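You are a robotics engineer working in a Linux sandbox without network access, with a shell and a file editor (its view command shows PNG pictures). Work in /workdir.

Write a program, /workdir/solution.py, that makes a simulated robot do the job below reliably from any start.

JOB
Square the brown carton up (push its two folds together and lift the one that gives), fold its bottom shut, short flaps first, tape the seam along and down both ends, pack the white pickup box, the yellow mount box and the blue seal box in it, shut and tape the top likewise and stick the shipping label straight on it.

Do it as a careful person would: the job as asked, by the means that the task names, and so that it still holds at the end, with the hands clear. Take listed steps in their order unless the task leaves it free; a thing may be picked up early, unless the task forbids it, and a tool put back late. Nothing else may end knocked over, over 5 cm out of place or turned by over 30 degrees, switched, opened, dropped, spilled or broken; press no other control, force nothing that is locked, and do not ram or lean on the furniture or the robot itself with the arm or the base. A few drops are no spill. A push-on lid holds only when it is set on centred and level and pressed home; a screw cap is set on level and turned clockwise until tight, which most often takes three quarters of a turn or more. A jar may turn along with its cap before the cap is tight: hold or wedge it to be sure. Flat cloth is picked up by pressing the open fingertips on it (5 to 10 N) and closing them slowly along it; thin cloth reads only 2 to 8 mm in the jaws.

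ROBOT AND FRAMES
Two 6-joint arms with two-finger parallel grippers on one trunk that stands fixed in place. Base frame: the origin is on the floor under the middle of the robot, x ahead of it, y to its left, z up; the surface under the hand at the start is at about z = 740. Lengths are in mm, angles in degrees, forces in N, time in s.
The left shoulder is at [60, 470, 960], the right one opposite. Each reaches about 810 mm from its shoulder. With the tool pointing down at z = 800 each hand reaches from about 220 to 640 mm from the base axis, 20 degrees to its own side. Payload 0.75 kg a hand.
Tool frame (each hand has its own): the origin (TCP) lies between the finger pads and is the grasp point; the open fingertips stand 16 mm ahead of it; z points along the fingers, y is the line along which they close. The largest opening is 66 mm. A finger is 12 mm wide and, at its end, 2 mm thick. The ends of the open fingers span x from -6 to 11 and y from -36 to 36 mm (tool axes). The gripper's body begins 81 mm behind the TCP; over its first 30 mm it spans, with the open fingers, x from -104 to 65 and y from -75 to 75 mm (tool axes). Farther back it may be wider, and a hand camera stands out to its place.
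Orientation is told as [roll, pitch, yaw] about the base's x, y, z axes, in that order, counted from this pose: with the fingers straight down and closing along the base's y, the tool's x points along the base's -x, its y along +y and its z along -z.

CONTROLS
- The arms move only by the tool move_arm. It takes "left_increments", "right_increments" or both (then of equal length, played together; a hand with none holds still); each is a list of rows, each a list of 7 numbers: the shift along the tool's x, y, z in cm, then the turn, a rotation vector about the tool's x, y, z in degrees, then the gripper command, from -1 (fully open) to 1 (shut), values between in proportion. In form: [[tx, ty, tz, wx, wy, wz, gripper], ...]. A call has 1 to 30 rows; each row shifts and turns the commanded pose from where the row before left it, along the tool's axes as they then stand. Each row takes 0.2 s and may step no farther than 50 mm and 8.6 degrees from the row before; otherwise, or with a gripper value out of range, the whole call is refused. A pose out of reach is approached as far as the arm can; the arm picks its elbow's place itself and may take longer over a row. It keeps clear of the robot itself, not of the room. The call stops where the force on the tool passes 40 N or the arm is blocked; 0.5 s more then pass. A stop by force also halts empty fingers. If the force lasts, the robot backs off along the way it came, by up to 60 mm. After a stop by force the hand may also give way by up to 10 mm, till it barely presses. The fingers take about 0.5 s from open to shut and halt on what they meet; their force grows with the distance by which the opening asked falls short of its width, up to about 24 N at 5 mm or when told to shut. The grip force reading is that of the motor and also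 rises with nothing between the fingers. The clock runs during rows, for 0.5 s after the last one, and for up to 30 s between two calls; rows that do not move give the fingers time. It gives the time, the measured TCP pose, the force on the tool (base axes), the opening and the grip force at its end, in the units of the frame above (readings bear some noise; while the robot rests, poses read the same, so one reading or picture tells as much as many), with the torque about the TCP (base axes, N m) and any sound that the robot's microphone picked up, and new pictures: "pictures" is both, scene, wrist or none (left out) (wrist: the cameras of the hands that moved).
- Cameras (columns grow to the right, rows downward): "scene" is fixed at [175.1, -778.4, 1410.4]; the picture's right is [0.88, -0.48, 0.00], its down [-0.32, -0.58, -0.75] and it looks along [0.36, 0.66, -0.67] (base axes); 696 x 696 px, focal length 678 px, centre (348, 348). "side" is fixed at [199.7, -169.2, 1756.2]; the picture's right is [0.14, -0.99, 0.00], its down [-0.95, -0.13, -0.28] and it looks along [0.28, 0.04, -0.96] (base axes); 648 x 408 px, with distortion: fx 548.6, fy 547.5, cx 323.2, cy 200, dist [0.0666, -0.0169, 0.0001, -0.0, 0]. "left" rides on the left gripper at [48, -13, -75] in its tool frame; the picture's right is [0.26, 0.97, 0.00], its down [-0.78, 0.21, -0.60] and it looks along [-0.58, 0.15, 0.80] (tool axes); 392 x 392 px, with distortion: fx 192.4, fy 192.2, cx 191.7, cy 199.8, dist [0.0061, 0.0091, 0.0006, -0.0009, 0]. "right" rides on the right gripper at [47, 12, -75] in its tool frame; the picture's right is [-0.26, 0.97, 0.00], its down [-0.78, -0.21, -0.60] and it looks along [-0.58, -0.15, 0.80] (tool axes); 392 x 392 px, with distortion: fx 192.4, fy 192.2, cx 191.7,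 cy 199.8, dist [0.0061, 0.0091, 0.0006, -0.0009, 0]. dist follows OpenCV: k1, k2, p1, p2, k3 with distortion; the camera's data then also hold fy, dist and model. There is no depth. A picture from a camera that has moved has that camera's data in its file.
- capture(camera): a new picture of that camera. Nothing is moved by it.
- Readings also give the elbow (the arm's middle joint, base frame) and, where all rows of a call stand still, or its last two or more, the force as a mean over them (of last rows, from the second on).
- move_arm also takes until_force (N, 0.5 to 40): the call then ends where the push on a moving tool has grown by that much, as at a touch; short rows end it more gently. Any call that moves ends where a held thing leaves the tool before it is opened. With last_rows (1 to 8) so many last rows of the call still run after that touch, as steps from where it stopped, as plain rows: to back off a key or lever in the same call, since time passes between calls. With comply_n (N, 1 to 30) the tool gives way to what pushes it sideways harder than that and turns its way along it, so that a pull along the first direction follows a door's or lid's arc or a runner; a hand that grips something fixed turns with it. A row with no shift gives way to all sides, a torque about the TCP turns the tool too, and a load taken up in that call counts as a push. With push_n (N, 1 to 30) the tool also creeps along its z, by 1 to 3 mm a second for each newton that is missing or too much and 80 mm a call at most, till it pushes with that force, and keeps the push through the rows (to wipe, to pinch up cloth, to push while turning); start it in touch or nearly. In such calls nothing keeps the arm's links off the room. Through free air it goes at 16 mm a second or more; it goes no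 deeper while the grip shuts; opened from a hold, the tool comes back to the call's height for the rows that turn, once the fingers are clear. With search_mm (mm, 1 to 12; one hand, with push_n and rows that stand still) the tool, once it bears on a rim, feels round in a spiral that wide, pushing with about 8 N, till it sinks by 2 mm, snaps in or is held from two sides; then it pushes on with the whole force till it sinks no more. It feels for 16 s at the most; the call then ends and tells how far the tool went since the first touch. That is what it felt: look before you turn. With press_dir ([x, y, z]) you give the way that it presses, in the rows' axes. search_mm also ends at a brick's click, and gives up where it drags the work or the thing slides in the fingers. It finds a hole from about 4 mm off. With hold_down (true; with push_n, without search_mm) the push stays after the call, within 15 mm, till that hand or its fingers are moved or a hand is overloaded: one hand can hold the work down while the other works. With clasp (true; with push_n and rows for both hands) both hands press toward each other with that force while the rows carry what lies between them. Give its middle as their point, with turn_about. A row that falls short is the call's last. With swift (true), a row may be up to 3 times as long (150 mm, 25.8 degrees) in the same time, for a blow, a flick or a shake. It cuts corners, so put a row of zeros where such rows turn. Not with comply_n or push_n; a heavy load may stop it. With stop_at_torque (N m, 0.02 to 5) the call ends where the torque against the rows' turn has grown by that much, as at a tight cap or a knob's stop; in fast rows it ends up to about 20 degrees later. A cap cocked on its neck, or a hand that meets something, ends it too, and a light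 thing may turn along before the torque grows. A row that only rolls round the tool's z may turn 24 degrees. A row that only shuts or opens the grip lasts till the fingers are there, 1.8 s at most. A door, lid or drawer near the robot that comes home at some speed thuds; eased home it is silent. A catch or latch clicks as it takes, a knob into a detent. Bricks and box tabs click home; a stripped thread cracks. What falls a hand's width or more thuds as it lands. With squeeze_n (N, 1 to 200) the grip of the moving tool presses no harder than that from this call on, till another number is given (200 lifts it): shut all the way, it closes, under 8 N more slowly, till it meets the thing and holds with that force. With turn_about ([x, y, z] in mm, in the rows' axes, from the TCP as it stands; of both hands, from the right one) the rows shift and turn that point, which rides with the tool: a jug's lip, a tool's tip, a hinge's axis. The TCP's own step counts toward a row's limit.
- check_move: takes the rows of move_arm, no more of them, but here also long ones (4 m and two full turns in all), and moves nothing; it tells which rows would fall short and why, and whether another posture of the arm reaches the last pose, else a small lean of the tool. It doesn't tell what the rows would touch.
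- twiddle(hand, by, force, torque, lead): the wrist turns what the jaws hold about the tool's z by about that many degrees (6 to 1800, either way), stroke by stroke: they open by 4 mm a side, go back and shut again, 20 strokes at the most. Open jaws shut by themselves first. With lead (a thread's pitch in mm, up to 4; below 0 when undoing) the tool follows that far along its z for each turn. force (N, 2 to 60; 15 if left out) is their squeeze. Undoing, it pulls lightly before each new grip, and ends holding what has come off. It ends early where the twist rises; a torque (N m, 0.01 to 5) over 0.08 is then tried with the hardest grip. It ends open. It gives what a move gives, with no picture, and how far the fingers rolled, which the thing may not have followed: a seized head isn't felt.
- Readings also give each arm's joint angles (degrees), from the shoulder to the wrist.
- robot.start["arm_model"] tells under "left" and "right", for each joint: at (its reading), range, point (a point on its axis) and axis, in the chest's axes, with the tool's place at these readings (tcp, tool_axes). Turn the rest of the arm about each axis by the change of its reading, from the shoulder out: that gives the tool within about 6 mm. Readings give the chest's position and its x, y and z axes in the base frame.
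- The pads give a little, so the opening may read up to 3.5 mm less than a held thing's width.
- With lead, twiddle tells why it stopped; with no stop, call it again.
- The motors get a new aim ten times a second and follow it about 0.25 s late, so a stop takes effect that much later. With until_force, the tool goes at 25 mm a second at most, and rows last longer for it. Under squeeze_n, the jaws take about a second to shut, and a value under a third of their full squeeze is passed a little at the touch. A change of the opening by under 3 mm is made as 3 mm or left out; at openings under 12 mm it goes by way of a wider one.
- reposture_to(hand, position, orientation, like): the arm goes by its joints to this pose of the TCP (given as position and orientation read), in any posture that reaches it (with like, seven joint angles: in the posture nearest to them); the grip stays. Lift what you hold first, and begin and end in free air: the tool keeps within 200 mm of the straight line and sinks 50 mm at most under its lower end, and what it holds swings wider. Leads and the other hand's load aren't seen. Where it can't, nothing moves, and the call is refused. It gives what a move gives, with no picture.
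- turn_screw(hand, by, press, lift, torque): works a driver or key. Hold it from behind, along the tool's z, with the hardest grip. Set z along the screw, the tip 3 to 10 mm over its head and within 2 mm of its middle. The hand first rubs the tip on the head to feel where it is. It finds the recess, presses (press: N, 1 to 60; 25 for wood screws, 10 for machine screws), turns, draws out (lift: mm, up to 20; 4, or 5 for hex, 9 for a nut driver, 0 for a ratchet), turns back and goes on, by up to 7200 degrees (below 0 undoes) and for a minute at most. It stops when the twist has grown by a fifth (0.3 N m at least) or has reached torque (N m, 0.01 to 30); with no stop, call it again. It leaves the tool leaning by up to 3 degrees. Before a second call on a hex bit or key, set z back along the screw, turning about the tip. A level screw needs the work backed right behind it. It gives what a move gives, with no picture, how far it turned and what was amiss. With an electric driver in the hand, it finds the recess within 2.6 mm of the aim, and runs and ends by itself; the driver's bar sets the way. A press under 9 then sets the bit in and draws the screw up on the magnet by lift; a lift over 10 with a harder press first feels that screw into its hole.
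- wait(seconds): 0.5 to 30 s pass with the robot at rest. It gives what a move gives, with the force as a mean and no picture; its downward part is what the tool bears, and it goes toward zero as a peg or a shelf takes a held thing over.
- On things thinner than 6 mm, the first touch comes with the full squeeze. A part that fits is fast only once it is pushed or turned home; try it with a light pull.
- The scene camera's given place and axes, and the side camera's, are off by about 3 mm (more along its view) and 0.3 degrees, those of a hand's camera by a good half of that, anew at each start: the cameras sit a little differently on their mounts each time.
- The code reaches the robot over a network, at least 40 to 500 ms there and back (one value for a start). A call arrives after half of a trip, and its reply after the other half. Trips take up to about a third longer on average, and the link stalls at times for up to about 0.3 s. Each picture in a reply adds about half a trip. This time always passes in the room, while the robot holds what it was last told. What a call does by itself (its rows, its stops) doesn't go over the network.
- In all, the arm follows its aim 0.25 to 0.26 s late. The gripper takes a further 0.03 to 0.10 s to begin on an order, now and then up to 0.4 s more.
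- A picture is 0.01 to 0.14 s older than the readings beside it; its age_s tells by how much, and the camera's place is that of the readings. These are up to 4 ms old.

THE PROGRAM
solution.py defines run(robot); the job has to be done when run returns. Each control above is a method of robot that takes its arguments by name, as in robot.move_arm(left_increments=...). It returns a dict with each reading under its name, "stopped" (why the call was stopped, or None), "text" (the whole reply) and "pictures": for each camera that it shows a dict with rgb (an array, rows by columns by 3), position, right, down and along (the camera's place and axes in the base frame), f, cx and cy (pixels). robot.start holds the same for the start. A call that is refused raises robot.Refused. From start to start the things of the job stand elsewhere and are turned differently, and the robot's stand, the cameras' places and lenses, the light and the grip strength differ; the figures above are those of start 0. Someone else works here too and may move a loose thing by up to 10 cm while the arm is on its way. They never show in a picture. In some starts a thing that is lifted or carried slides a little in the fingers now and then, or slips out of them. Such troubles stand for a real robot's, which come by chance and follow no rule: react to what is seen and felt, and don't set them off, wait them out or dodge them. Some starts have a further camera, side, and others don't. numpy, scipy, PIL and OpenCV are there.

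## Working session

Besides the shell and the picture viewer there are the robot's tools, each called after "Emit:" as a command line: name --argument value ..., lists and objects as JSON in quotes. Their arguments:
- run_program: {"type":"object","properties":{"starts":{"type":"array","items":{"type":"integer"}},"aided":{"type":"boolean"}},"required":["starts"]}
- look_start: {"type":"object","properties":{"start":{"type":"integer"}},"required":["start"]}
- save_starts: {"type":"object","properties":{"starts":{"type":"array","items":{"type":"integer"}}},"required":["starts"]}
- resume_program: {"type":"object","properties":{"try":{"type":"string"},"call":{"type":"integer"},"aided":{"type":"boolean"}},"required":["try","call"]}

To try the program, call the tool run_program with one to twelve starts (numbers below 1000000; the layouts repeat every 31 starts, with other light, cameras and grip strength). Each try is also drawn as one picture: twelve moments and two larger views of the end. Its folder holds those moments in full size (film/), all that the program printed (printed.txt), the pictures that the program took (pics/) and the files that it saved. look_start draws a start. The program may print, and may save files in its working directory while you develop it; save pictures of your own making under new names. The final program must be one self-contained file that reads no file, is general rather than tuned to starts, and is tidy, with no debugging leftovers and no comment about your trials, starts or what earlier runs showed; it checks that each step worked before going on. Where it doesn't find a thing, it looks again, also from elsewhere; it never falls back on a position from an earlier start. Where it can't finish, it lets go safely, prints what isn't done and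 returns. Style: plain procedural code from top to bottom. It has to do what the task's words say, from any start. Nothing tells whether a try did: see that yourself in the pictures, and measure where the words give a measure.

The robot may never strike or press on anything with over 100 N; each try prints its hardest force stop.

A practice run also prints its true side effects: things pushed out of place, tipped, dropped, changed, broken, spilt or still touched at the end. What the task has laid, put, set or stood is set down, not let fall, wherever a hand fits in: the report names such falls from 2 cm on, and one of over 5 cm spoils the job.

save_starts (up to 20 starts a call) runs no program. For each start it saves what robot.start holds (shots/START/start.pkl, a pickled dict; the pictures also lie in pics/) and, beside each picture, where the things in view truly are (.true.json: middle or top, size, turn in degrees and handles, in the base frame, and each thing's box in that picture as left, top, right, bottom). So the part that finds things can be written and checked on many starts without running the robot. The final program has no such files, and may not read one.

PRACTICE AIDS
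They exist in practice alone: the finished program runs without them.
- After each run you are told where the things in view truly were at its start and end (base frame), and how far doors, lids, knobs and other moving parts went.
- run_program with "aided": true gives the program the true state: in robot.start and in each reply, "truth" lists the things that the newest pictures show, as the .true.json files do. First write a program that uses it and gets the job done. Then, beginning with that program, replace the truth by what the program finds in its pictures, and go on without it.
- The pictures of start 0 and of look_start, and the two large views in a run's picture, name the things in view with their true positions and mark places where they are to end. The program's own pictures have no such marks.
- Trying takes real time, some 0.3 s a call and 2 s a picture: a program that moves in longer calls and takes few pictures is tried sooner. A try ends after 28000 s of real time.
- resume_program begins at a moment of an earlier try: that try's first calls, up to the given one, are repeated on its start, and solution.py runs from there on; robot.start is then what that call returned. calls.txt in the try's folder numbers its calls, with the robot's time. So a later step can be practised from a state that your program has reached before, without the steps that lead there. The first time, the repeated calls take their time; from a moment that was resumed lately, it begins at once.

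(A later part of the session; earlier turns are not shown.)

View /tmp/m0.png

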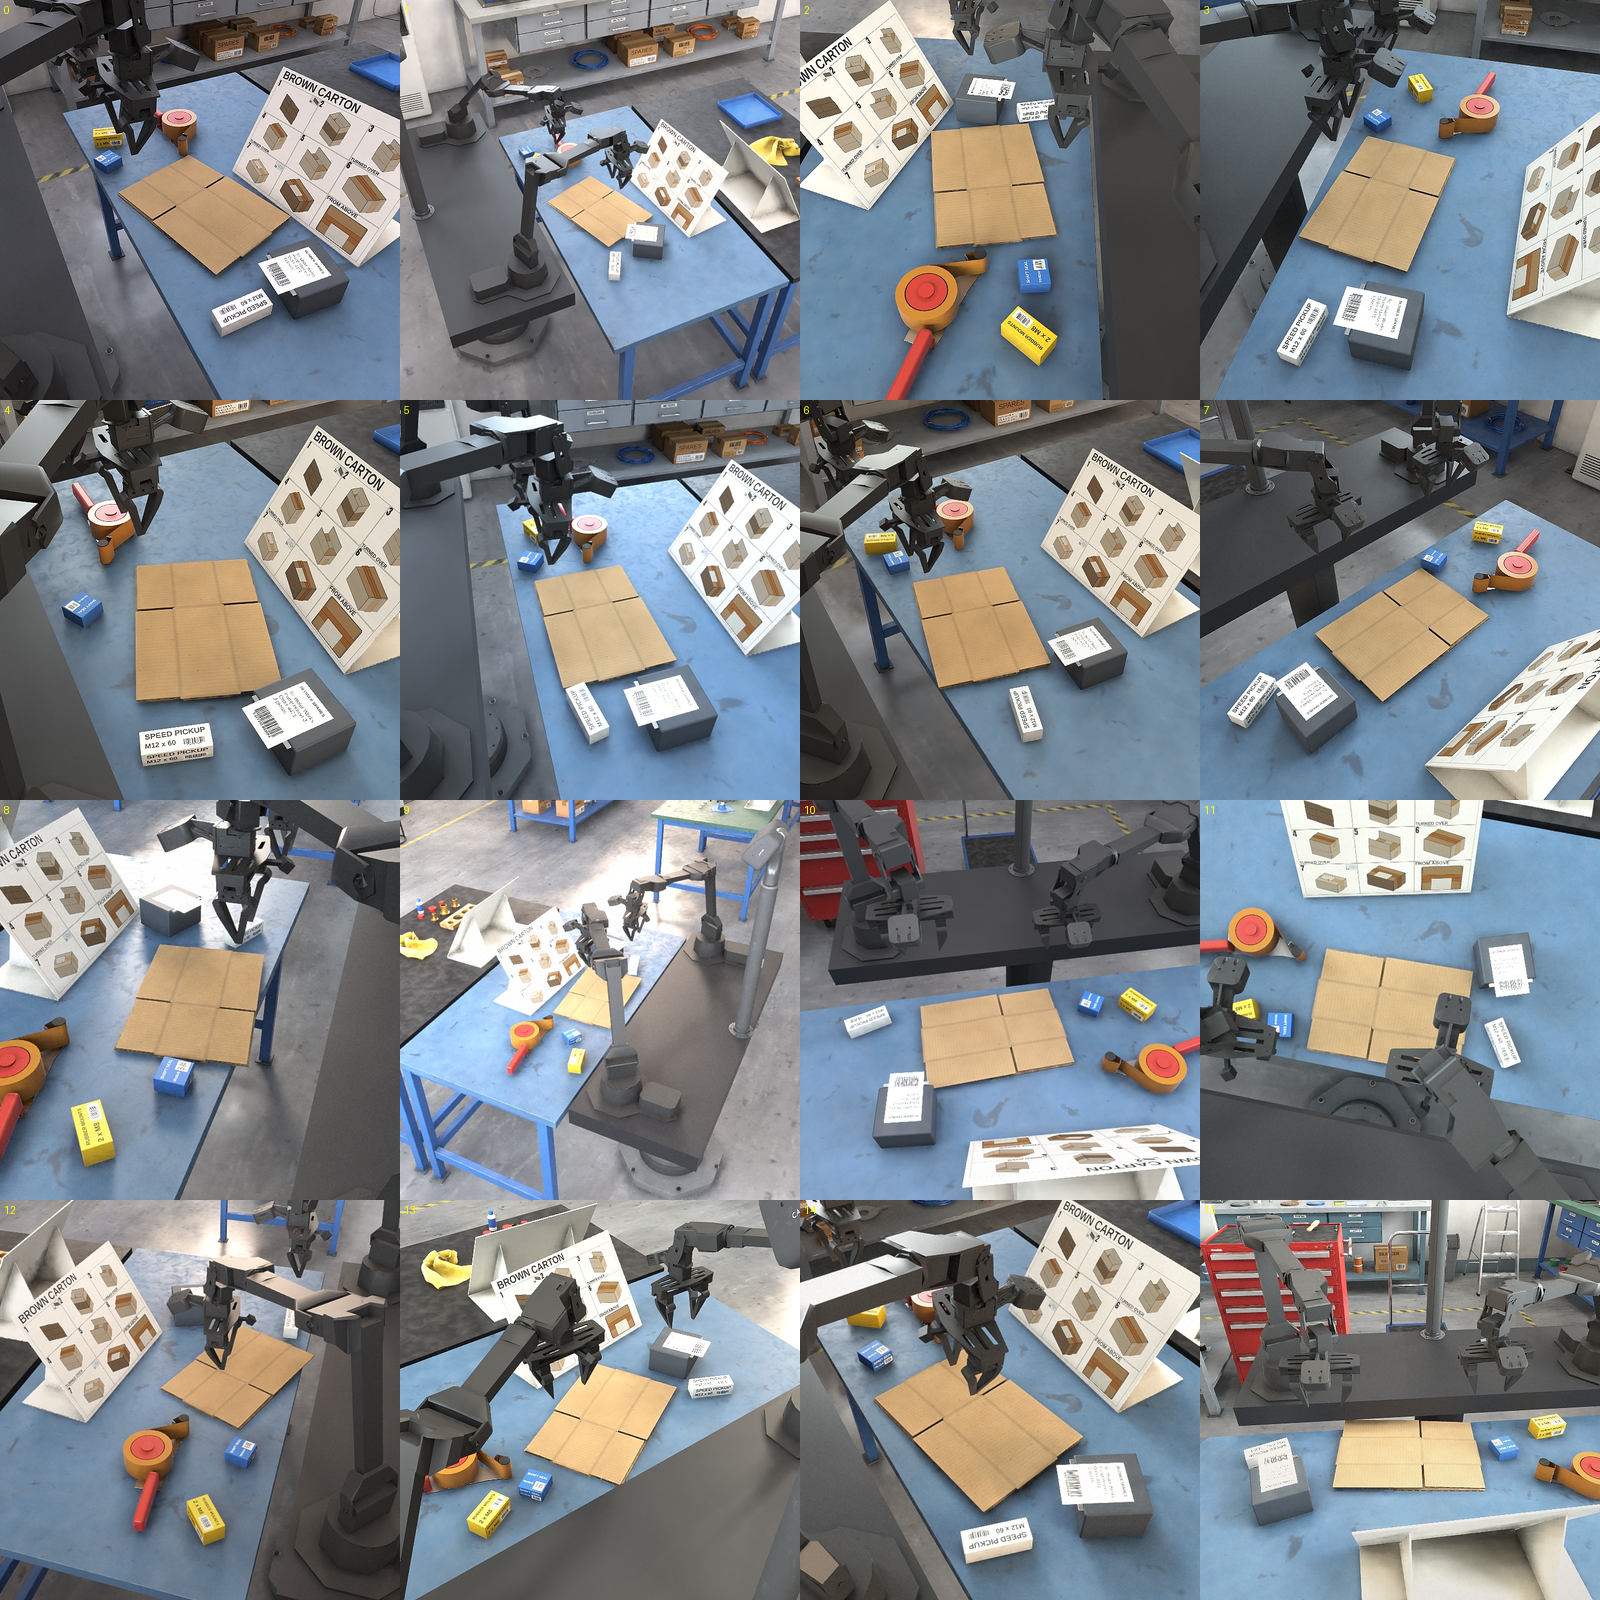

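View /tmp/m1.png

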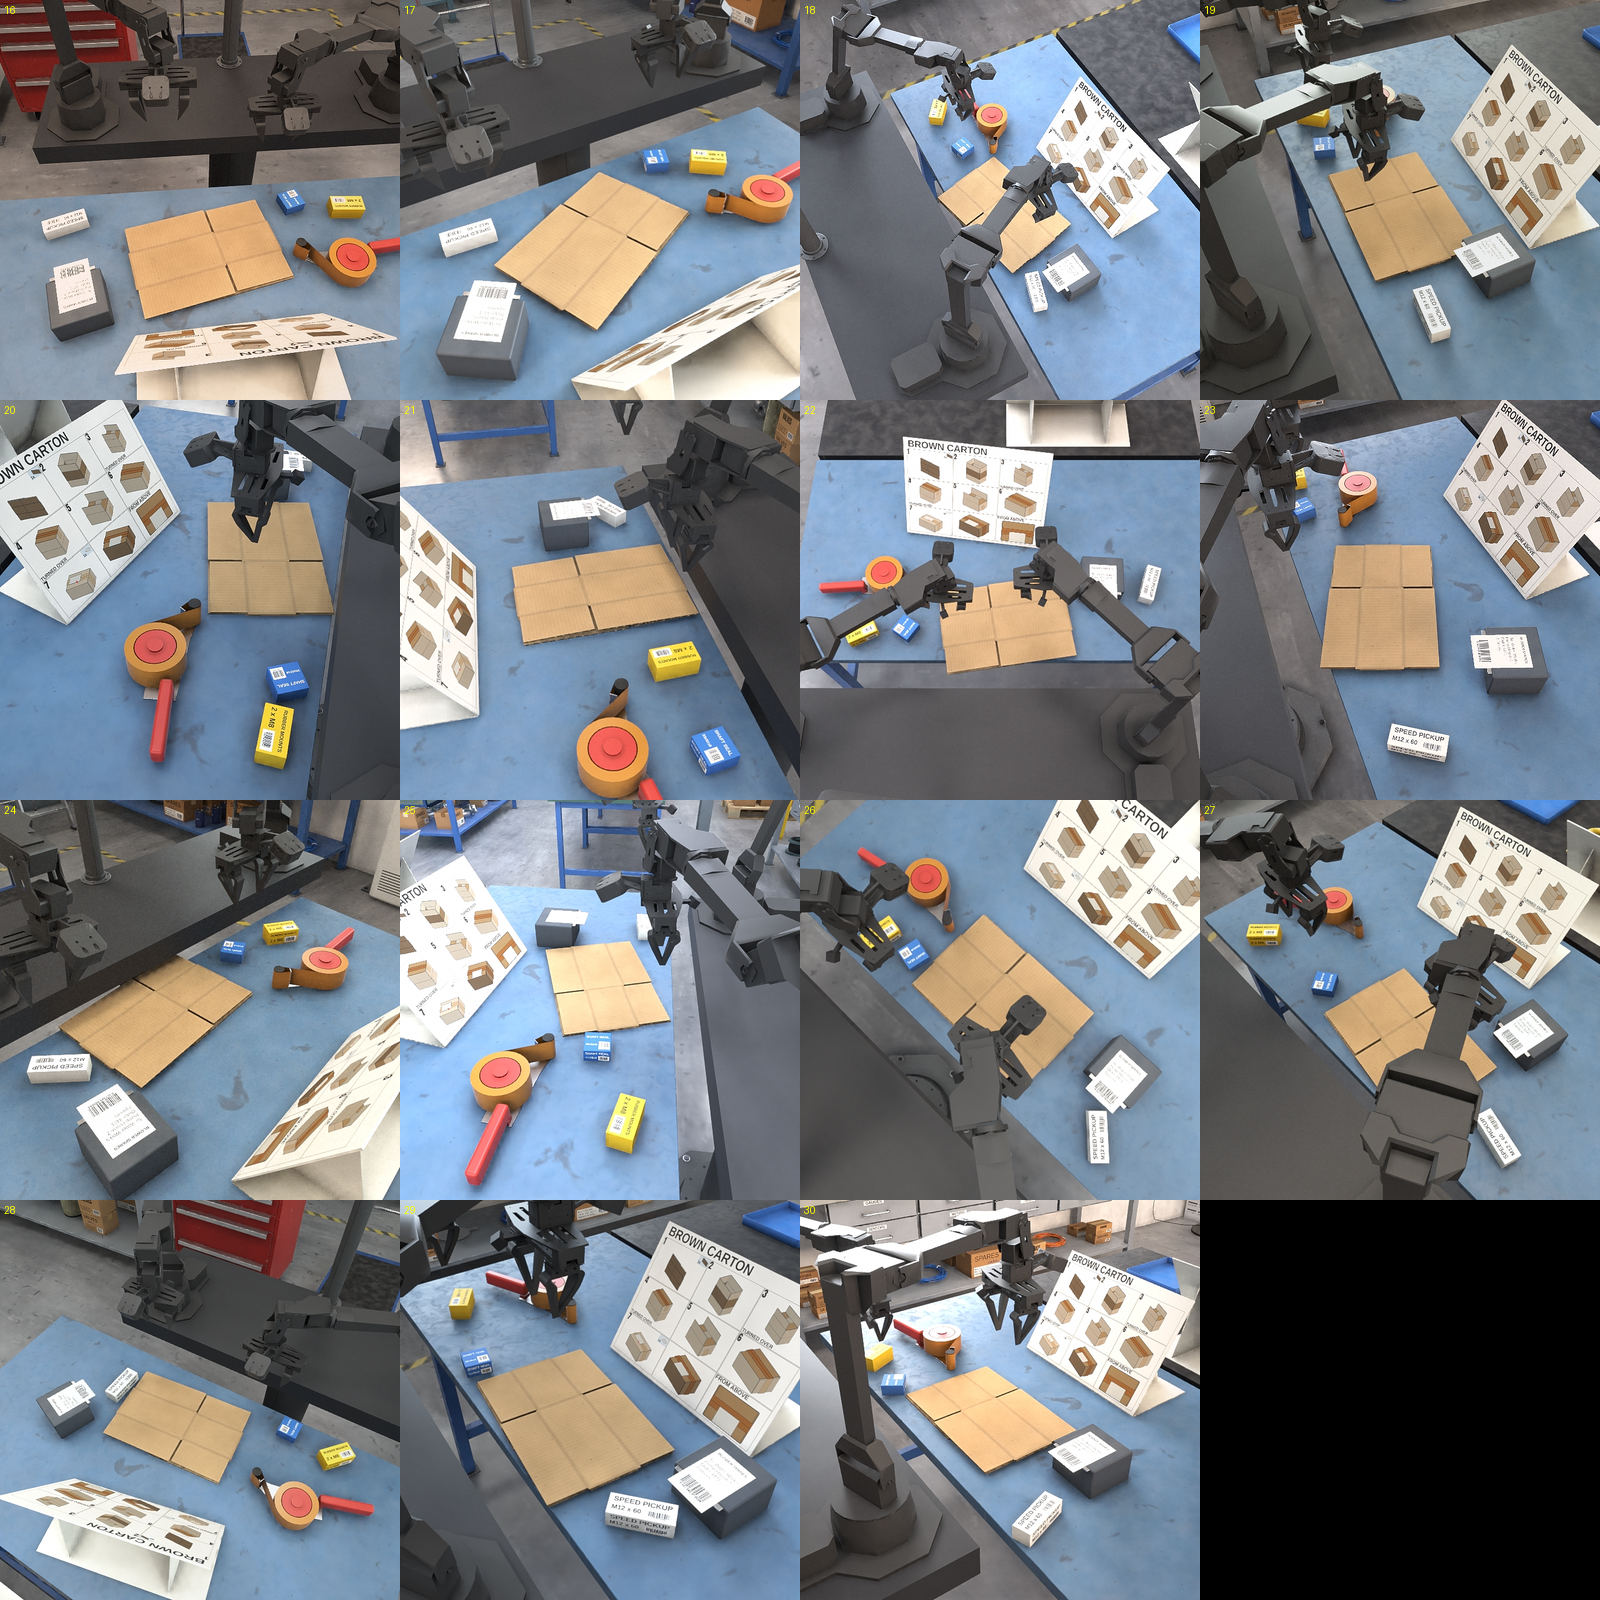

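```bash
cd /workdir; python3 -c "
from PIL import Image, ImageDraw
M=Image.new('RGB',(1500,1000))
a=Image.open('shots/20/pics/000_scene.png').crop((180,320,400,660)).resize((647,1000),Image.LANCZOS); M.paste(a,(0,0))
a=Image.open('shots/25/pics/000_scene.png').crop((90,390,290,690)).resize((400,600),Image.LANCZOS); M.paste(a,(650,0))
a=Image.open('shots/2/pics/000_scene.png').crop((130,410,350,696)).resize((440,572),Image.LANCZOS); M.paste(a,(1055,0))
a=Image.open('shots/28/pics/000_scene.png').crop((420,450,670,600)).resize((667,400),Image.LANCZOS); M.paste(a,(650,600))
M.save('/tmp/a.png')
"
```

```text
(no output)
```

View /tmp/a.png

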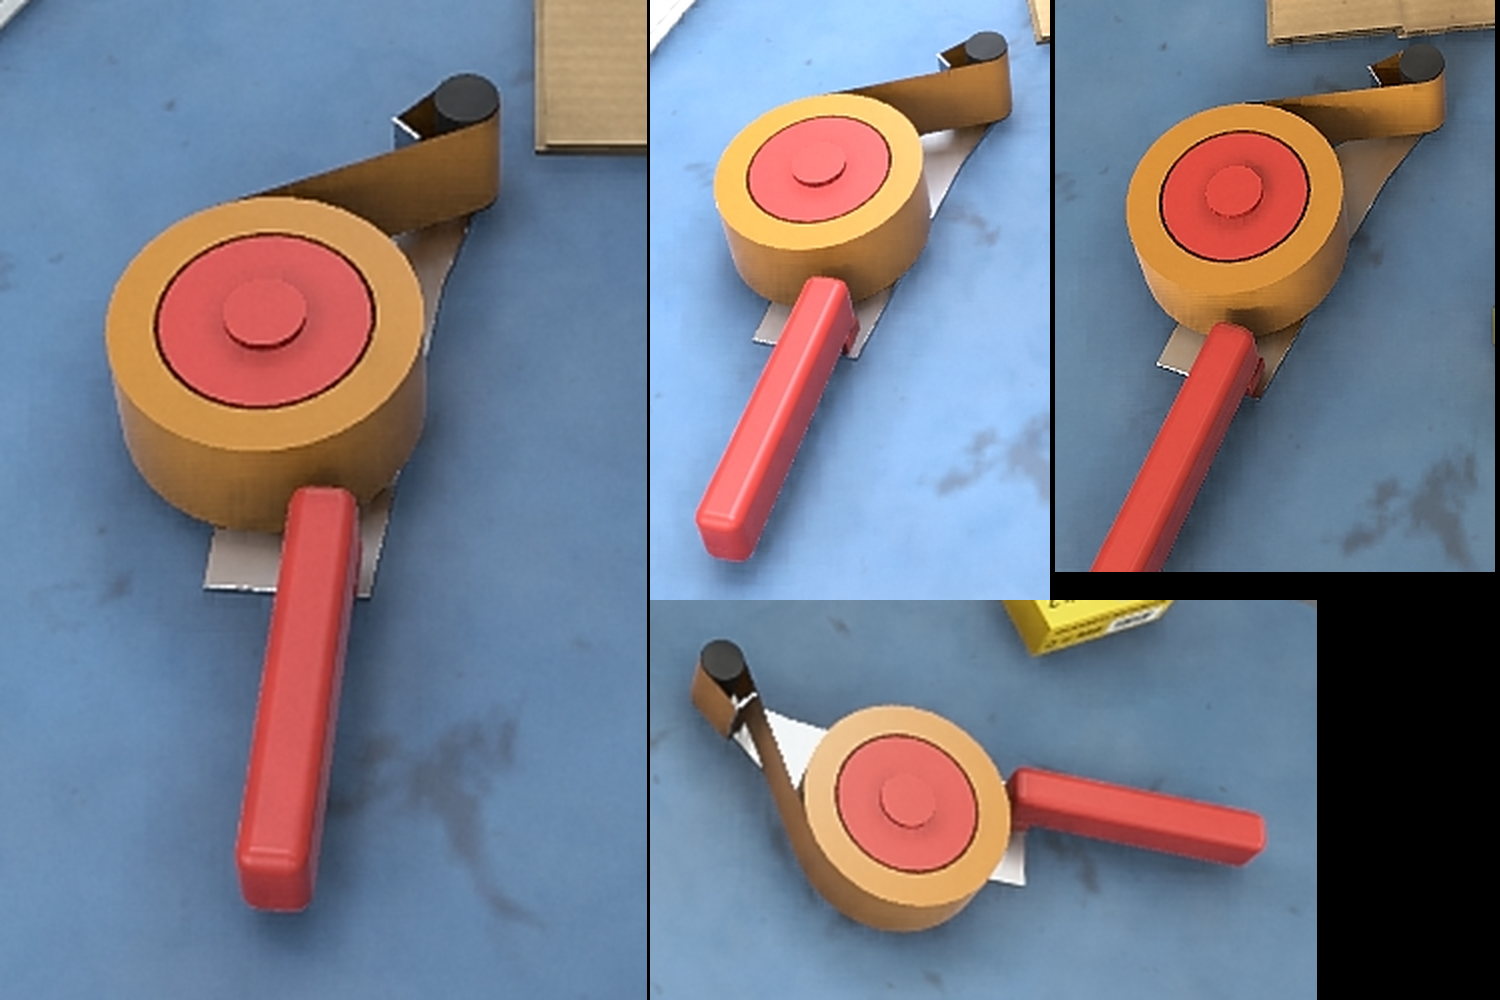

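```bash
mkdir -p /workdir/dev; cd /workdir; cat > solution.py <<'EOF'
import os, sys, time
import numpy as np
def run(robot):
    print(os.getcwd(), os.listdir('.'), os.path.exists('/workdir/dev'), sys.version)
    print([a for a in dir(robot) if not a.startswith('_')])
    t=time.time()
    def show(r):
        print(round(time.time()-t,1), r['clock'], r['stopped'], r.get('left_position'), r.get('left_orientation'), r.get('left_force'), r.get('left_joint angles'), list(r.get('pictures',{})))
    r=robot.move_arm(left_increments=[[0,0,0,0,0,0,-1]]); show(r); print(r['text']); print(list(r))
    for k in range(3):
        r=robot.move_arm(left_increments=[[0,0,0,0,0,0,-1]]); show(r)
    for k in range(4):
        r=robot.move_arm(left_increments=[[0,1,0,0,0,0,-1]]); show(r)
    for k in range(4):
        r=robot.move_arm(left_increments=[[0,-1,0,0,0,0,-1]]); show(r)
    for k in range(4):
        r=robot.move_arm(left_increments=[[0,0,-1,0,0,0,-1]]); show(r)
    for k in range(4):
        r=robot.move_arm(left_increments=[[0,0,1,0,0,0,-1]]); show(r)
    r=robot.check_move(left_increments=[[-30,0,0,0,0,0,-1]]); print(r)
    r=robot.move_arm(left_increments=[[-2,2,0,0,0,0,1]]*10, pictures='both'); show(r); print(r['text']); print(r.get('truth'))
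    r=robot.capture(camera='side'); print(list(r), r['text'], r.get('truth')); 
    r=robot.wait(seconds=1); show(r); print(list(r))
EOF
```

```text
(no output)
```

Emit:
run_program --starts '[0]' --aided true

```text
start 0: the program ran to its end; ended at 28 s after 24 calls; force stops 0; side effects: none; picture: runs/003_start0/film.png
truly, at the start (base frame, mm): brown carton middle [502.0, -70.0, 742.0], turned -75.0 degrees; white pickup box middle [441.0, -453.0, 757.0], turned 178.0 degrees; brown carton inside top [458.0, -81.0, 818.0], turned -75.0 degrees; yellow mount box middle [413.0, 248.0, 760.0], turned -18.0 degrees; blue seal box middle [373.0, 132.0, 755.0], turned -160.0 degrees; shipping label middle [555.0, -451.0, 815.0], turned -97.0 degrees; brown carton left bottom flap middle [410.0, -58.0, 748.0], turned to 0.0 degrees (shut 90.0, open 0.0); brown carton left wall middle [493.0, -36.0, 748.0], turned to 2.0 degrees (shut 90.0, open 0.0); brown carton front bottom flap middle [416.0, -93.0, 742.0], turned to 0.0 degrees (shut 90.0, open 0.0); brown carton back bottom flap middle [453.0, -238.0, 751.0], turned to 0.0 degrees (shut 90.0, open 0.0); brown carton right bottom flap middle [466.0, -271.0, 744.0], turned to -0.0 degrees (shut 90.0, open 0.0); brown carton left top flap middle [575.0, -15.0, 748.0], turned to 0.0 degrees (shut 90.0, open 0.0); brown carton front top flap middle [587.0, -48.0, 742.0], turned to 0.0 degrees (shut 90.0, open 0.0); brown carton back wall middle [539.0, -215.0, 751.0], turned to 178.0 degrees (shut 90.0, open 0.0); red tape gun middle [615.0, 232.0, 769.0], turned -83.0 degrees; brown carton right wall middle [548.0, -249.0, 744.0], turned to 2.0 degrees (shut 90.0, open 0.0)
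truly, at the end (base frame, mm): brown carton middle [502.0, -70.0, 742.0], turned -75.0 degrees; white pickup box middle [441.0, -453.0, 757.0], turned 178.0 degrees; brown carton inside top [458.0, -81.0, 818.0], turned -75.0 degrees; yellow mount box middle [413.0, 248.0, 760.0], turned -18.0 degrees; blue seal box middle [373.0, 132.0, 755.0], turned -160.0 degrees; shipping label middle [555.0, -451.0, 815.0], turned -97.0 degrees; red tape gun middle [615.0, 232.0, 769.0], turned -83.0 degrees; brown carton back bottom flap middle [453.0, -238.0, 751.0], turned to 0.0 degrees (shut 90.0, open 0.0); brown carton right bottom flap middle [466.0, -271.0, 744.0], turned to -0.0 degrees (shut 90.0, open 0.0); brown carton front bottom flap middle [416.0, -93.0, 742.0], turned to 0.0 degrees (shut 90.0, open 0.0); brown carton back wall middle [539.0, -215.0, 751.0], turned to 178.0 degrees (shut 90.0, open 0.0); brown carton left top flap middle [575.0, -15.0, 748.0], turned to 0.0 degrees (shut 90.0, open 0.0); brown carton left bottom flap middle [410.0, -58.0, 748.0], turned to 0.0 degrees (shut 90.0, open 0.0); brown carton right wall middle [548.0, -249.0, 744.0], turned to 2.0 degrees (shut 90.0, open 0.0); brown carton left wall middle [493.0, -36.0, 748.0], turned to 2.0 degrees (shut 90.0, open 0.0); brown carton front top flap middle [587.0, -48.0, 742.0], turned to 0.0 degrees (shut 90.0, open 0.0)
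truly, parts that move: brown carton left bottom flap turns from 90 (shut) to 0 (open) degrees: 0 at the start, 0 to 0 on the way, 0 at the end; brown carton left wall turns from 90 (shut) to 0 (open) degrees: 2 at the start, 2 to 2 on the way, 2 at the end; brown carton front bottom flap turns from 90 (shut) to 0 (open) degrees: 0 at the start, 0 to 0 on the way, 0 at the end; brown carton back bottom flap turns from 90 (shut) to 0 (open) degrees: 0 at the start, 0 to 0 on the way, 0 at the end; brown carton right bottom flap turns from 90 (shut) to 0 (open) degrees: -0 at the start, -0 to -0 on the way, -0 at the end; brown carton left top flap turns from 90 (shut) to 0 (open) degrees: 0 at the start, 0 to 0 on the way, 0 at the end; brown carton front top flap turns from 90 (shut) to 0 (open) degrees: 0 at the start, 0 to 0 on the way, 0 at the end; brown carton back wall turns from 90 (shut) to 0 (open) degrees: 178 at the start, 178 to 178 on the way, 178 at the end
ndles': [[585.0, 322.0, 769.0]]}, {'name': 'brown carton back bottom flap', 'centre': [453.0, -238.0, 751.0], 'handles': [[434.0, -280.0, 751.0]], 'moves': 'turns', 'axis': [0.25, -0.97, 0.0], 'pivot': [490.0, -228.0, 751.0], 'now': 0.0, 'shut_open': [90.0, 0.0]}, {'name': 'brown carton right bottom flap', 'centre': [466.0, -271.0, 744.0], 'handles': [[431.0, -255.0, 744.0]], 'moves': 'turns', 'axis': [-0.25, 0.97, -0.03], 'pivot': [503.0, -261.0, 744.0], 'now': -0.0, 'shut_open': [90.0, 0.0]}, {'name': 'brown carton front bottom flap', 'centre': [416.0, -93.0, 742.0], 'handles': [[378.0, -66.0, 742.0]], 'moves': 'turns', 'axis': [-0.25, 0.97, 0.0], 'pivot': [453.0, -83.0, 742.0], 'now': 0.0, 'shut_open': [90.0, 0.0]}, {'name': 'brown carton back wall', 'centre': [539.0, -215.0, 751.0], 'moves': 'turns',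 'axis': [-0.97, -0.25, 0.0], 'pivot': [567.0, -322.0, 749.0], 'now': 178.0, 'shut_open': [90.0, 0.0]}, {'name': 'brown carton left bottom flap', 'centre': [410.0, -58.0, 748.0], 'handles': [[388.0, -88.0, 749.0]], 'moves': 'turns', 'axis': [0.25, -0.97, 0.03], 'pivot': [447.0, -48.0, 748.0], 'now': 0.0, 'shut_open': [90.0, 0.0]}, {'name': 'brown carton left top flap', 'centre': [575.0, -15.0, 748.0], 'handles': [[604.0, -7.0, 748.0]], 'moves': 'turns', 'axis': [-0.25, 0.97, -0.03], 'pivot': [538.0, -24.0, 748.0], 'now': 0.0, 'shut_open': [90.0, 0.0]}, {'name': 'brown carton right wall', 'centre': [548.0, -249.0, 744.0], 'moves': 'turns', 'axis': [-0.97, -0.25, 0.0], 'pivot': [529.0, -177.0, 743.0], 'now': 2.0, 'shut_open': [90.0, 0.0]}, {'name': 'brown carton left wall', 'centre': [493.0, -36.0, 748.0], 'moves': 'turns', 'axis': [-0.97, -0.25, 0.0], 'pivot': [512.0, -109.0, 749.0], 'now': 2.0, 'shut_open': [90.0, 0.0]}, {'name': 'brown carton front top flap', 'centre': [587.0, -48.0, 742.0], 'handles': [[616.0, -40.0, 742.0]], 'moves': 'turns', 'axis': [0.25, -0.97, 0.0], 'pivot': [551.0, -57.0, 742.0], 'now': 0.0, 'shut_open': [90.0, 0.0]}]
19.6 27.7 None [546.6, 269.8, 1014.5] [0.3, 0.8, 0.0] [-7.9, 3.5, -2.0] [22.4, 39.1, 0.0, 39.6, 0.1, 102.2, 22.3] []
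['stopped', 'text', 'clock', 'left_position', 'left_orientation', 'left_force', 'left_mean force', 'left_torque', 'left_opening', 'left_gripper_force', 'left_joint angles', 'left_elbow', 'right_position', 'right_orientation', 'right_force', 'right_mean force', 'right_torque', 'right_opening', 'right_gripper_force', 'right_joint angles', 'right_elbow', 'chest position', 'chest axes', 'truth', 'pictures']
```

```bash
cd /workdir; ls -R runs/003_start0 | head -40; cut -c1-330 runs/003_start0/printed.txt | grep -v "^right_\|^chest"; head -5 runs/003_start0/calls.txt
```

```text
runs/003_start0:
calls.txt
film
film.png
pics
printed.txt
solution.py

runs/003_start0/film:
00_0s.png
01_5s.png
02_5s.png
03_11s.png
04_11s.png
05_16s.png
06_16s.png
07_22s.png
08_22s.png
09_25s.png
10_25s.png
11_28s.png

runs/003_start0/pics:
000_left.json
000_left.png
000_right.json
000_right.png
000_scene.json
000_scene.png
000_side.json
000_side.png
026_left.json
026_left.png
026_scene.json
026_scene.png
027_side.json
027_side.png
/workdir/runs/003_start0 ['.link', 'solution.py', 'printed.txt', 'pics'] True 3.13.15 (main, Aug  5 2026, 12:25:43) [GCC 15.3.0]
['Refused', 'start']
0.6 0.9 None [345.2, 70.4, 1013.7] [0.8, 0.5, -0.2] [-7.1, 8.9, -5.4] [54.5, 28.4, 0.0, 58.2, 0.0, 94.4, 54.3] []
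clock: 0.9
left_position: [345.2, 70.4, 1013.7]
left_orientation: [0.8, 0.5, -0.2]
left_force: [-7.1, 8.9, -5.4]
left_mean force: [-5.92, 7.86, -4.52]
left_torque: [-0.25, -0.23, 0.0]
left_opening: 66.0
left_gripper_force: 0.0
left_joint angles: [54.5, 28.4, 0.0, 58.2, 0.0, 94.4, 54.3]
left_elbow: [173.1, 310.8, 1196.0]
left joints allow a turn about the tool's z of: [230.0, -120.0]
['stopped', 'text', 'clock', 'left_position', 'left_orientation', 'left_force', 'left_mean force', 'left_torque', 'left_opening', 'left_gripper_force', 'left_joint angles', 'left_elbow', 'right_position', 'right_orientation', 'right_force', 'right_mean force', 'right_torque', 'right_opening', 'right_gripper_force', 'right_joint 
1.3 2.0 None [345.2, 70.4, 1013.8] [0.8, 0.5, -0.2] [-5.0, 8.2, -3.9] [54.5, 28.4, 0.0, 58.2, 0.0, 94.5, 54.3] []
2.0 3.0 None [345.2, 70.3, 1013.9] [0.8, 0.5, -0.2] [-5.0, 7.4, -4.0] [54.5, 28.4, 0.0, 58.1, 0.0, 94.5, 54.3] []
2.7 4.1 None [345.3, 70.3, 1014.0] [0.8, 0.5, -0.2] [-5.1, 5.8, -2.8] [54.5, 28.4, 0.0, 58.1, 0.0, 94.5, 54.3] []
3.4 5.2 None [345.1, 78.5, 1006.8] [1.6, 1.1, -0.1] [10.1, -14.9, 3.9] [54.0, 27.5, 0.0, 61.1, 0.0, 93.5, 53.8] []
4.3 6.2 None [344.8, 88.2, 1007.7] [1.6, 1.1, -0.1] [9.4, -15.1, 3.3] [53.3, 25.5, 0.0, 64.0, 0.0, 92.4, 53.1] []
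5.0 7.2 None [345.2, 98.6, 1008.0] [1.5, 1.1, -0.1] [10.1, -13.0, 3.4] [52.5, 23.7, 0.0, 66.9, 0.0, 91.3, 52.3] []
5.8 8.3 None [345.1, 108.2, 1008.0] [1.5, 1.1, -0.1] [10.2, -13.1, 3.9] [51.8, 21.9, 0.0, 69.7, 0.0, 90.3, 51.6] []
6.5 9.4 None [344.4, 102.4, 1016.7] [0.6, 0.4, -0.2] [-7.8, 10.5, -5.2] [52.3, 21.9, 0.0, 68.0, 0.0, 90.8, 52.0] []
7.3 10.6 None [344.2, 92.5, 1016.2] [0.6, 0.4, -0.3] [-7.7, 10.3, -5.1] [53.0, 23.7, 0.0, 65.2, 0.0, 91.8, 52.7] []
8.2 11.7 None [345.1, 82.0, 1016.0] [0.6, 0.4, -0.3] [-8.8, 11.4, -6.1] [53.7, 25.8, 0.0, 62.0, 0.0, 93.0, 53.3] []
8.9 12.8 None [344.2, 72.2, 1016.1] [0.7, 0.4, -0.3] [-8.7, 12.2, -5.1] [54.5, 27.7, 0.0, 58.8, 0.0, 94.2, 54.1] []
9.7 13.9 None [345.1, 70.9, 1026.0] [0.6, 0.4, -0.3] [-8.0, 12.6, -5.9] [54.5, 28.3, 0.0, 56.0, 0.0, 96.5, 54.2] []
10.4 15.0 None [345.0, 71.4, 1035.0] [0.7, 0.5, -0.3] [-8.7, 11.3, -6.1] [54.5, 28.5, 0.0, 53.9, 0.0, 98.4, 54.2] []
11.1 16.1 None [344.9, 71.4, 1045.8] [0.6, 0.4, -0.2] [-9.6, 14.0, -6.8] [54.5, 28.9, 0.0, 51.2, 0.0, 100.7, 54.2] []
11.9 17.2 None [345.3, 70.7, 1056.3] [0.6, 0.4, -0.2] [-10.0, 13.8, -7.7] [54.4, 29.7, 0.0, 47.8, 0.0, 103.3, 54.2] []
12.6 18.4 None [346.0, 69.3, 1045.5] [0.8, 0.6, -0.2] [6.0, -7.2, 5.4] [54.5, 29.8, 0.0, 49.7, 0.0, 101.5, 54.2] []
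13.3 19.5 None [346.1, 68.9, 1031.0] [1.3, 0.9, -0.2] [9.2, -12.2, 5.4] [54.5, 29.8, 0.0, 52.5, 0.0, 99.3, 54.2] []
14.0 20.6 None [346.0, 69.1, 1016.3] [1.7, 1.2, -0.2] [10.7, -16.3, 4.7] [54.5, 29.9, 0.0, 55.3, 0.0, 97.0, 54.2] []
14.6 21.7 None [346.2, 68.8, 1007.3] [1.7, 1.2, -0.2] [11.6, -16.2, 4.3] [54.5, 29.7, 0.0, 57.3, 0.0, 95.1, 54.2] []
{'stopped': None, 'text': 'left hand would fall short: row 1 (row 1: the arm is stretched; short by 212.0 mm and 0.0 degrees; no clear posture reaches the last pose from here)', 'left hand would fall short': 'row 1 (row 1: the arm is stretched; short by 212.0 mm and 0.0 degrees; no clear posture reaches the last pose from here)'
17.6 24.9 None [546.3, 270.0, 1014.2] [0.3, 0.8, 0.0] [-17.8, 7.6, -6.5] [22.3, 38.9, 0.0, 39.9, 0.0, 102.1, 22.3] ['scene', 'left']
clock: 24.9
left_position: [546.3, 270.0, 1014.2]
left_orientation: [0.3, 0.8, 0.0]
left_force: [-17.8, 7.6, -6.5]
left_torque: [-0.05, -0.25, 0.01]
left_opening: 0.0
left_gripper_force: 17.9
left_joint angles: [22.3, 38.9, 0.0, 39.9, 0.0, 102.1, 22.3]
left_elbow: [276.9, 381.0, 1155.8]
left joints allow a turn about the tool's z of: [190.0, -150.0]
[{'name': 'brown carton', 'centre': [502.0, -70.0, 742.0], 'size': [220.0, 101.0, 4.0], 'yaw': -75.0, 'tilt': 0, 'foot_top_z': [740.0, 743.0]}, {'name': 'white pickup box', 'centre': [441.0, -453.0, 757.0], 'size': [110.0, 40.0, 34.0], 'yaw': 178.0, 'tilt': 0, 'foot_top_z': [740.0, 774.0]}, {'name': 'brown carton inside', 'top':
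['stopped', 'text', 'taken', 'truth', 'pictures'] taken [{'name': 'brown carton', 'centre': [502.0, -70.0, 742.0], 'size': [220.0, 101.0, 4.0], 'yaw': -75.0, 'tilt': 0, 'foot_top_z': [740.0, 743.0]}, {'name': 'white pickup box', 'centre': [441.0, -453.0, 757.0], 'size': [110.0, 40.0, 34.0], 'yaw': 178.0, 'tilt': 0, 'foot_top_z':
19.6 27.7 None [546.6, 269.8, 1014.5] [0.3, 0.8, 0.0] [-7.9, 3.5, -2.0] [22.4, 39.1, 0.0, 39.6, 0.1, 102.2, 22.3] []
['stopped', 'text', 'clock', 'left_position', 'left_orientation', 'left_force', 'left_mean force', 'left_torque', 'left_opening', 'left_gripper_force', 'left_joint angles', 'left_elbow', 'right_position', 'right_orientation', 'right_force', 'right_mean force', 'right_torque', 'right_opening', 'right_gripper_force', 'right_joint 
1 0.9 s move_arm
2 2.0 s move_arm
3 3.0 s move_arm
4 4.1 s move_arm
5 5.2 s move_arm
```

```bash
cd /workdir
cat > dev/base.py <<'EOF'
import numpy as np, cv2, json, pickle, os
from scipy.spatial.transform import Rotation as Rot
SIDES=('left','right')
SG={'left':-1.0,'right':1.0}
SH={'left':np.array([60.,470.,960.]),'right':np.array([60.,-470.,960.])}
DOWN=np.diag([-1.,1.,-1.])
LIM=np.array([[-175,175],[-104,70],[2,178],[-175,175],[-105,126],[-175,175]],float)
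def rx(a): return Rot.from_euler('x',a,degrees=True).as_matrix()
def ry(a): return Rot.from_euler('y',a,degrees=True).as_matrix()
def rz(a): return Rot.from_euler('z',a,degrees=True).as_matrix()
def unit(v):
    v=np.asarray(v,float); return v/np.linalg.norm(v)
def pose(p,R=np.eye(3)):
    T=np.eye(4); T[:3,:3]=R; T[:3,3]=p; return T
def inv(T): return pose(-T[:3,:3].T@T[:3,3],T[:3,:3].T)
def from_rpy(o): return Rot.from_euler('xyz',o,degrees=True).as_matrix()@DOWN
def to_rpy(R): return Rot.from_matrix(R@DOWN).as_euler('xyz',degrees=True)
def rotvec(R): return Rot.from_matrix(R).as_rotvec(degrees=True)
def rotm(w): return Rot.from_rotvec(w,degrees=True).as_matrix()
def axes(z,y):
    z=unit(z); y=np.asarray(y,float); y=unit(y-z*(y@z)); return np.column_stack([np.cross(y,z),y,z])
TOOL=np.array([[0,0,1.],[0,1,0],[-1,0,0]])
HAND=199.7
def chain(side,q):
    s=SG[side]
    R1=rz(s*q[0]); R2=R1@ry(q[1]); el=SH[side]+R2@[60,0,300.]
    R3=R2@ry(q[2]-90); wr=el+R3@[300.,0,0]
    R4=R3@rx(s*q[3]); R5=R4@ry(q[4]); R6=R5@rx(s*q[5])
    T=pose(wr+R6@[HAND,0,0],R6@TOOL)
    pts=[SH[side],SH[side],el,wr,wr,wr]
    ax=[s*R1[:,2],R1[:,1],R1[:,1],s*R3[:,0],R4[:,1],s*R5[:,0]]
    return T,np.array(pts),np.array(ax)
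def fk(side,q): return chain(side,q)[0]
def jac(side,q):
    T,p,a=chain(side,q)
    return np.vstack([np.cross(a,T[:3,3]-p).T/1000,a.T])
def wrap(a): return (np.asarray(a)+180)%360-180
def ik(side,T,near=None):
    s=SG[side]
    d=T[:3,3]-HAND*T[:3,2]-SH[side]
    yaw=np.degrees(np.arctan2(d[1],d[0])); r=np.hypot(d[0],d[1]); D=np.linalg.norm(d); a=np.hypot(60,300)
    if D>=a+300-0.5: return None
    up=np.degrees(np.arctan2(d[2],r))+np.degrees(np.arccos(np.clip((a*a+D*D-300**2)/(2*a*D),-1,1)))
    q2=np.degrees(np.arctan2(300,60))-up
    ex,ez=a*np.cos(np.radians(up)),a*np.sin(np.radians(up))
    pitch=-np.degrees(np.arctan2(d[2]-ez,r-ex))
    q3=pitch+90-q2
    M=(rz(yaw)@ry(pitch)).T@T[:3,:3]@TOOL.T
    b=np.degrees(np.arccos(np.clip(M[0,0],-1,1)))
    a4=np.degrees(np.arctan2(M[1,0],-M[2,0])); a6=np.degrees(np.arctan2(M[0,1],M[0,2]))
    c=[np.array([s*yaw,q2,q3,s*a4,b,s*a6]),np.array([s*yaw,q2,q3,s*wrap(a4+180),-b,s*wrap(a6+180)])]
    if near is None: return min(c,key=lambda q:abs(q[3]))
    for q in c:
        q[3]=near[3]+wrap(q[3]-near[3]); q[5]=near[5]+wrap(q[5]-near[5])
    return min(c,key=lambda q:np.abs(q-near).sum())
def margin(q): return -99 if q is None else float(np.minimum(q-LIM[:,0],LIM[:,1]-q).min())
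def q6(r,side):
    q=r[side+'_joint angles']; return np.array([q[0],q[1],q[3],q[4],q[5],q[6]],float)
def read_pose(r,side): return pose(r[side+'_position'],from_rpy(r[side+'_orientation']))
def blend(A,B,t): return pose(A[:3,3]+(B[:3,3]-A[:3,3])*t,A[:3,:3]@rotm(rotvec(A[:3,:3].T@B[:3,:3])*t))
def project(cam,P):
    d=np.atleast_2d(P)-cam['position']
    z=d@cam['along']; x=d@cam['right']/z; y=d@cam['down']/z
    if 'dist' in cam:
        k1,k2,p1,p2,k3=cam['dist']; r2=x*x+y*y; g=1+r2*(k1+r2*(k2+r2*k3))
        x,y=x*g+2*p1*x*y+p2*(r2+2*x*x),y*g+p1*(r2+2*y*y)+2*p2*x*y
    return np.column_stack([cam['cx']+cam['f']*x,cam['cy']+cam.get('fy',cam['f'])*y])
def rays(cam,px):
    px=np.atleast_2d(np.asarray(px,float))
    K=np.array([[cam['f'],0,cam['cx']],[0,cam.get('fy',cam['f']),cam['cy']],[0,0,1]])
    n=cv2.undistortPoints(px.reshape(-1,1,2),K,np.asarray(cam.get('dist',np.zeros(5)),float)).reshape(-1,2)
    return n[:,:1]*cam['right']+n[:,1:]*cam['down']+cam['along']
def on_plane(cam,px,z):
    d=rays(cam,px); return cam['position']+d*((z-cam['position'][2])/d[:,2:3])
def load_cam(path):
    from PIL import Image
    c=json.load(open(path+'.json'))
    for k in ('position','right','down','along','dist'):
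        if k in c: c[k]=np.array(c[k],float)
    c['rgb']=np.array(Image.open(path+'.png').convert('RGB')); return c
EOF
cat > dev/mv.py <<'EOF'
from base import *
S={}
LOG=[]
def note(r):
    for s in SIDES:
        if s+'_position' in r:
            S['T',s]=read_pose(r,s); S['q',s]=q6(r,s); S['F',s]=np.array(r[s+'_force']); S['M',s]=np.array(r[s+'_torque']); S['open',s]=r[s+'_opening']
    if r.get('truth'): S['truth']={t['name']:t for t in r['truth']}
    if 'clock' in r: S['clock']=r['clock']
    return r
def init(robot,grip=None):
    S['robot']=robot; note(robot.start)
    for s in SIDES:
        S['cmd',s]=S['T',s].copy(); S['grip',s]=-1.0 if S['open',s]>62 else 1.0
def path(A,ways,step,turn):
    out=[]
    for B in ways:
        n=max(1,int(np.ceil(max(np.linalg.norm(B[:3,3]-A[:3,3])/step,np.linalg.norm(rotvec(A[:3,:3].T@B[:3,:3]))/turn))))
        out+=[blend(A,B,(i+1)/n) for i in range(n)]; A=B
    return out
def move(left=None,right=None,gl=None,gr=None,step=30,turn=7,hold=0,**kw):
    goals={'left':left,'right':right}; g={'left':gl,'right':gr}; P={}
    for s in SIDES:
        if g[s] is not None: S['grip',s]=g[s]
        if goals[s] is not None or g[s] is not None:
            w=goals[s] if goals[s] is not None else [S['cmd',s]]
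            if isinstance(w,np.ndarray): w=[w]
            P[s]=path(S['cmd',s],w,step,turn)
    n=max(len(p) for p in P.values())+hold
    for s in P: P[s]=P[s]+[P[s][-1]]*(n-len(P[s]))
    for i in range(0,n,30):
        args={}
        for s in P:
            rows=[]
            for B in P[s][i:i+30]:
                D=inv(S['cmd',s])@B; rows.append([*(D[:3,3]/10),*rotvec(D[:3,:3]),S['grip',s]]); S['cmd',s]=B
            args[s+'_increments']=[[float(x) for x in r] for r in rows]
        k=dict(kw)
        if i+30<n: k.pop('pictures',None)
        r=note(S['robot'].move_arm(**args,**k))
        LOG.append({'cmd':{s:S['cmd',s].copy() for s in SIDES},'r':{k:v for k,v in r.items() if k!='pictures'}})
        if r['stopped']:
            print('STOP',r['stopped'])
            for s in P: S['cmd',s]=S['T',s].copy()
            break
    return r
def snap(cam):
    r=note(S['robot'].capture(camera=cam)); return r['pictures'][cam]
def wait(t): return note(S['robot'].wait(seconds=t))
def show(tag=''):
    print(tag,'t=%.1f'%S['clock'],*[f"{s[0]} p={np.round(S['T',s][:3,3])} e={np.round(S['cmd',s][:3,3]-S['T',s][:3,3])} F={np.round(S['F',s])} o={S['open',s]}" for s in SIDES])
def carton(tag=''):
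    t=S.get('truth',{}); c=t.get('brown carton',{})
    print(tag,'carton',c.get('centre'),c.get('yaw'),c.get('tilt'),{n[13:].replace('bottom flap','B').replace('top flap','T').replace(' wall','W').replace(' ',''):v['now'] for n,v in sorted(t.items()) if 'now' in v})
def save_log(): pickle.dump(LOG,open('log.pkl','wb'))
def tool(side,p,tilt=0,az=None,roll=0):
    """tool leaning by tilt from straight down toward azimuth az (default: away from the shoulder), then rolled"""
    p=np.asarray(p,float)
    if az is None: d=p-SH[side]; az=np.degrees(np.arctan2(d[1],d[0]))
    return pose(p,rz(az)@ry(-tilt)@DOWN@rz(roll))
EOF
cat > solution.py <<'EOF'
import sys; sys.path.insert(0,'/workdir/dev')
from mv import *
def run(robot):
    init(robot)
    rng=np.random.default_rng(1)
    c=np.array([459,-150,745.])
    move(right=tool('right',[300,-480,1050]))
    for side in SIDES:
        k=0
        while k<16:
            p=np.array([rng.uniform(300,470),rng.uniform(-220,60) if side=='left' else rng.uniform(-330,0),rng.uniform(880,1050)])
            tilt=rng.uniform(0,55); d=p-SH[side]; az=np.degrees(np.arctan2(d[1],d[0]))+rng.uniform(-50,50)
            T=tool(side,p,tilt,az,rng.uniform(-170,170))
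            q=ik(side,T,S['q',side])
            if margin(q)<8 or q[2]<25 or q[4]<15: continue
            camp=T[:3,3]+T[:3,:3]@[48,0,-75]; al=T[:3,:3]@[-.58,.15*(1 if side=='left' else -1),.8]
            if unit(c-camp)@al<np.cos(np.radians(28)) or np.linalg.norm(c-camp)<230: continue
            q0=ik(side,S['cmd',side],S['q',side]); n=int(np.abs(q-q0).max()/6)+2
            ways=[fk(side,q0+(q-q0)*(i+1)/n) for i in range(n)]
            if min(w[2,3] for w in ways)<860 or max(w[0,3] for w in ways)>520: continue
            r=move(**{side:ways},step=45,turn=8,hold=2,pictures='wrist'); k+=1
            LOG[-1]['pic']=r['pictures'][side]; LOG[-1]['side']=side
        q=np.array([10,-10,90,0,90,10.]); q0=ik(side,S['cmd',side],S['q',side]); n=int(np.abs(q-q0).max()/6)+2
        move(**{side:[fk(side,q0+(q-q0)*(i+1)/n) for i in range(n)]},step=45,turn=8)
    snap('scene'); snap('side')
    save_log()
EOF
cd dev; python3 -c "
from base import *
for i in range(4):
    s=pickle.load(open(f'../shots/{i}/start.pkl','rb'))
    for side in SIDES:
        T=fk(side,q6(s,side)); R=read_pose(s,side); print(np.round(T[:3,3]-R[:3,3],1),np.round(rotvec(T[:3,:3].T@R[:3,:3]),2), np.round(ik(side,R)-q6(s,side),2))
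"
```

```text
[ 0.2 -0.4 -0.1] [-0.07 -0.03  0.  ] [ 0.02 -0.07  0.09 -0.06  0.02  0.01]
[0.6 0.1 0.3] [ 0.04 -0.01 -0.  ] [ 0.06 -0.09  0.17 -0.04 -0.06  0.06]
[ 0.2 -0.4 -0.1] [-0.07 -0.05  0.  ] [ 0.02 -0.13  0.21 -0.08 -0.05  0.01]
[ 0.1 -0.  -0.4] [-0.08 -0.16 -0.  ] [-0.   -0.15  0.13  0.02 -0.16 -0.  ]
[-0.  -0.4 -0.1] [ 0.04 -0.04 -0.07] [-0.02 -0.15  0.22 -0.02 -0.13  0.05]
[ 0.5  0.2 -0. ] [ 0.02 -0.06  0.1 ] [ 0.01 -0.13  0.19 -0.04 -0.11  0.11]
[-0.2 -0.2  0.3] [-0.05  0.03 -0.09] [-0.03  0.03  0.   -0.01  0.03  0.06]
[-0.   0.4 -0.3] [-0.08 -0.09  0.1 ] [-0.04 -0.12  0.09  0.   -0.09  0.05]
```

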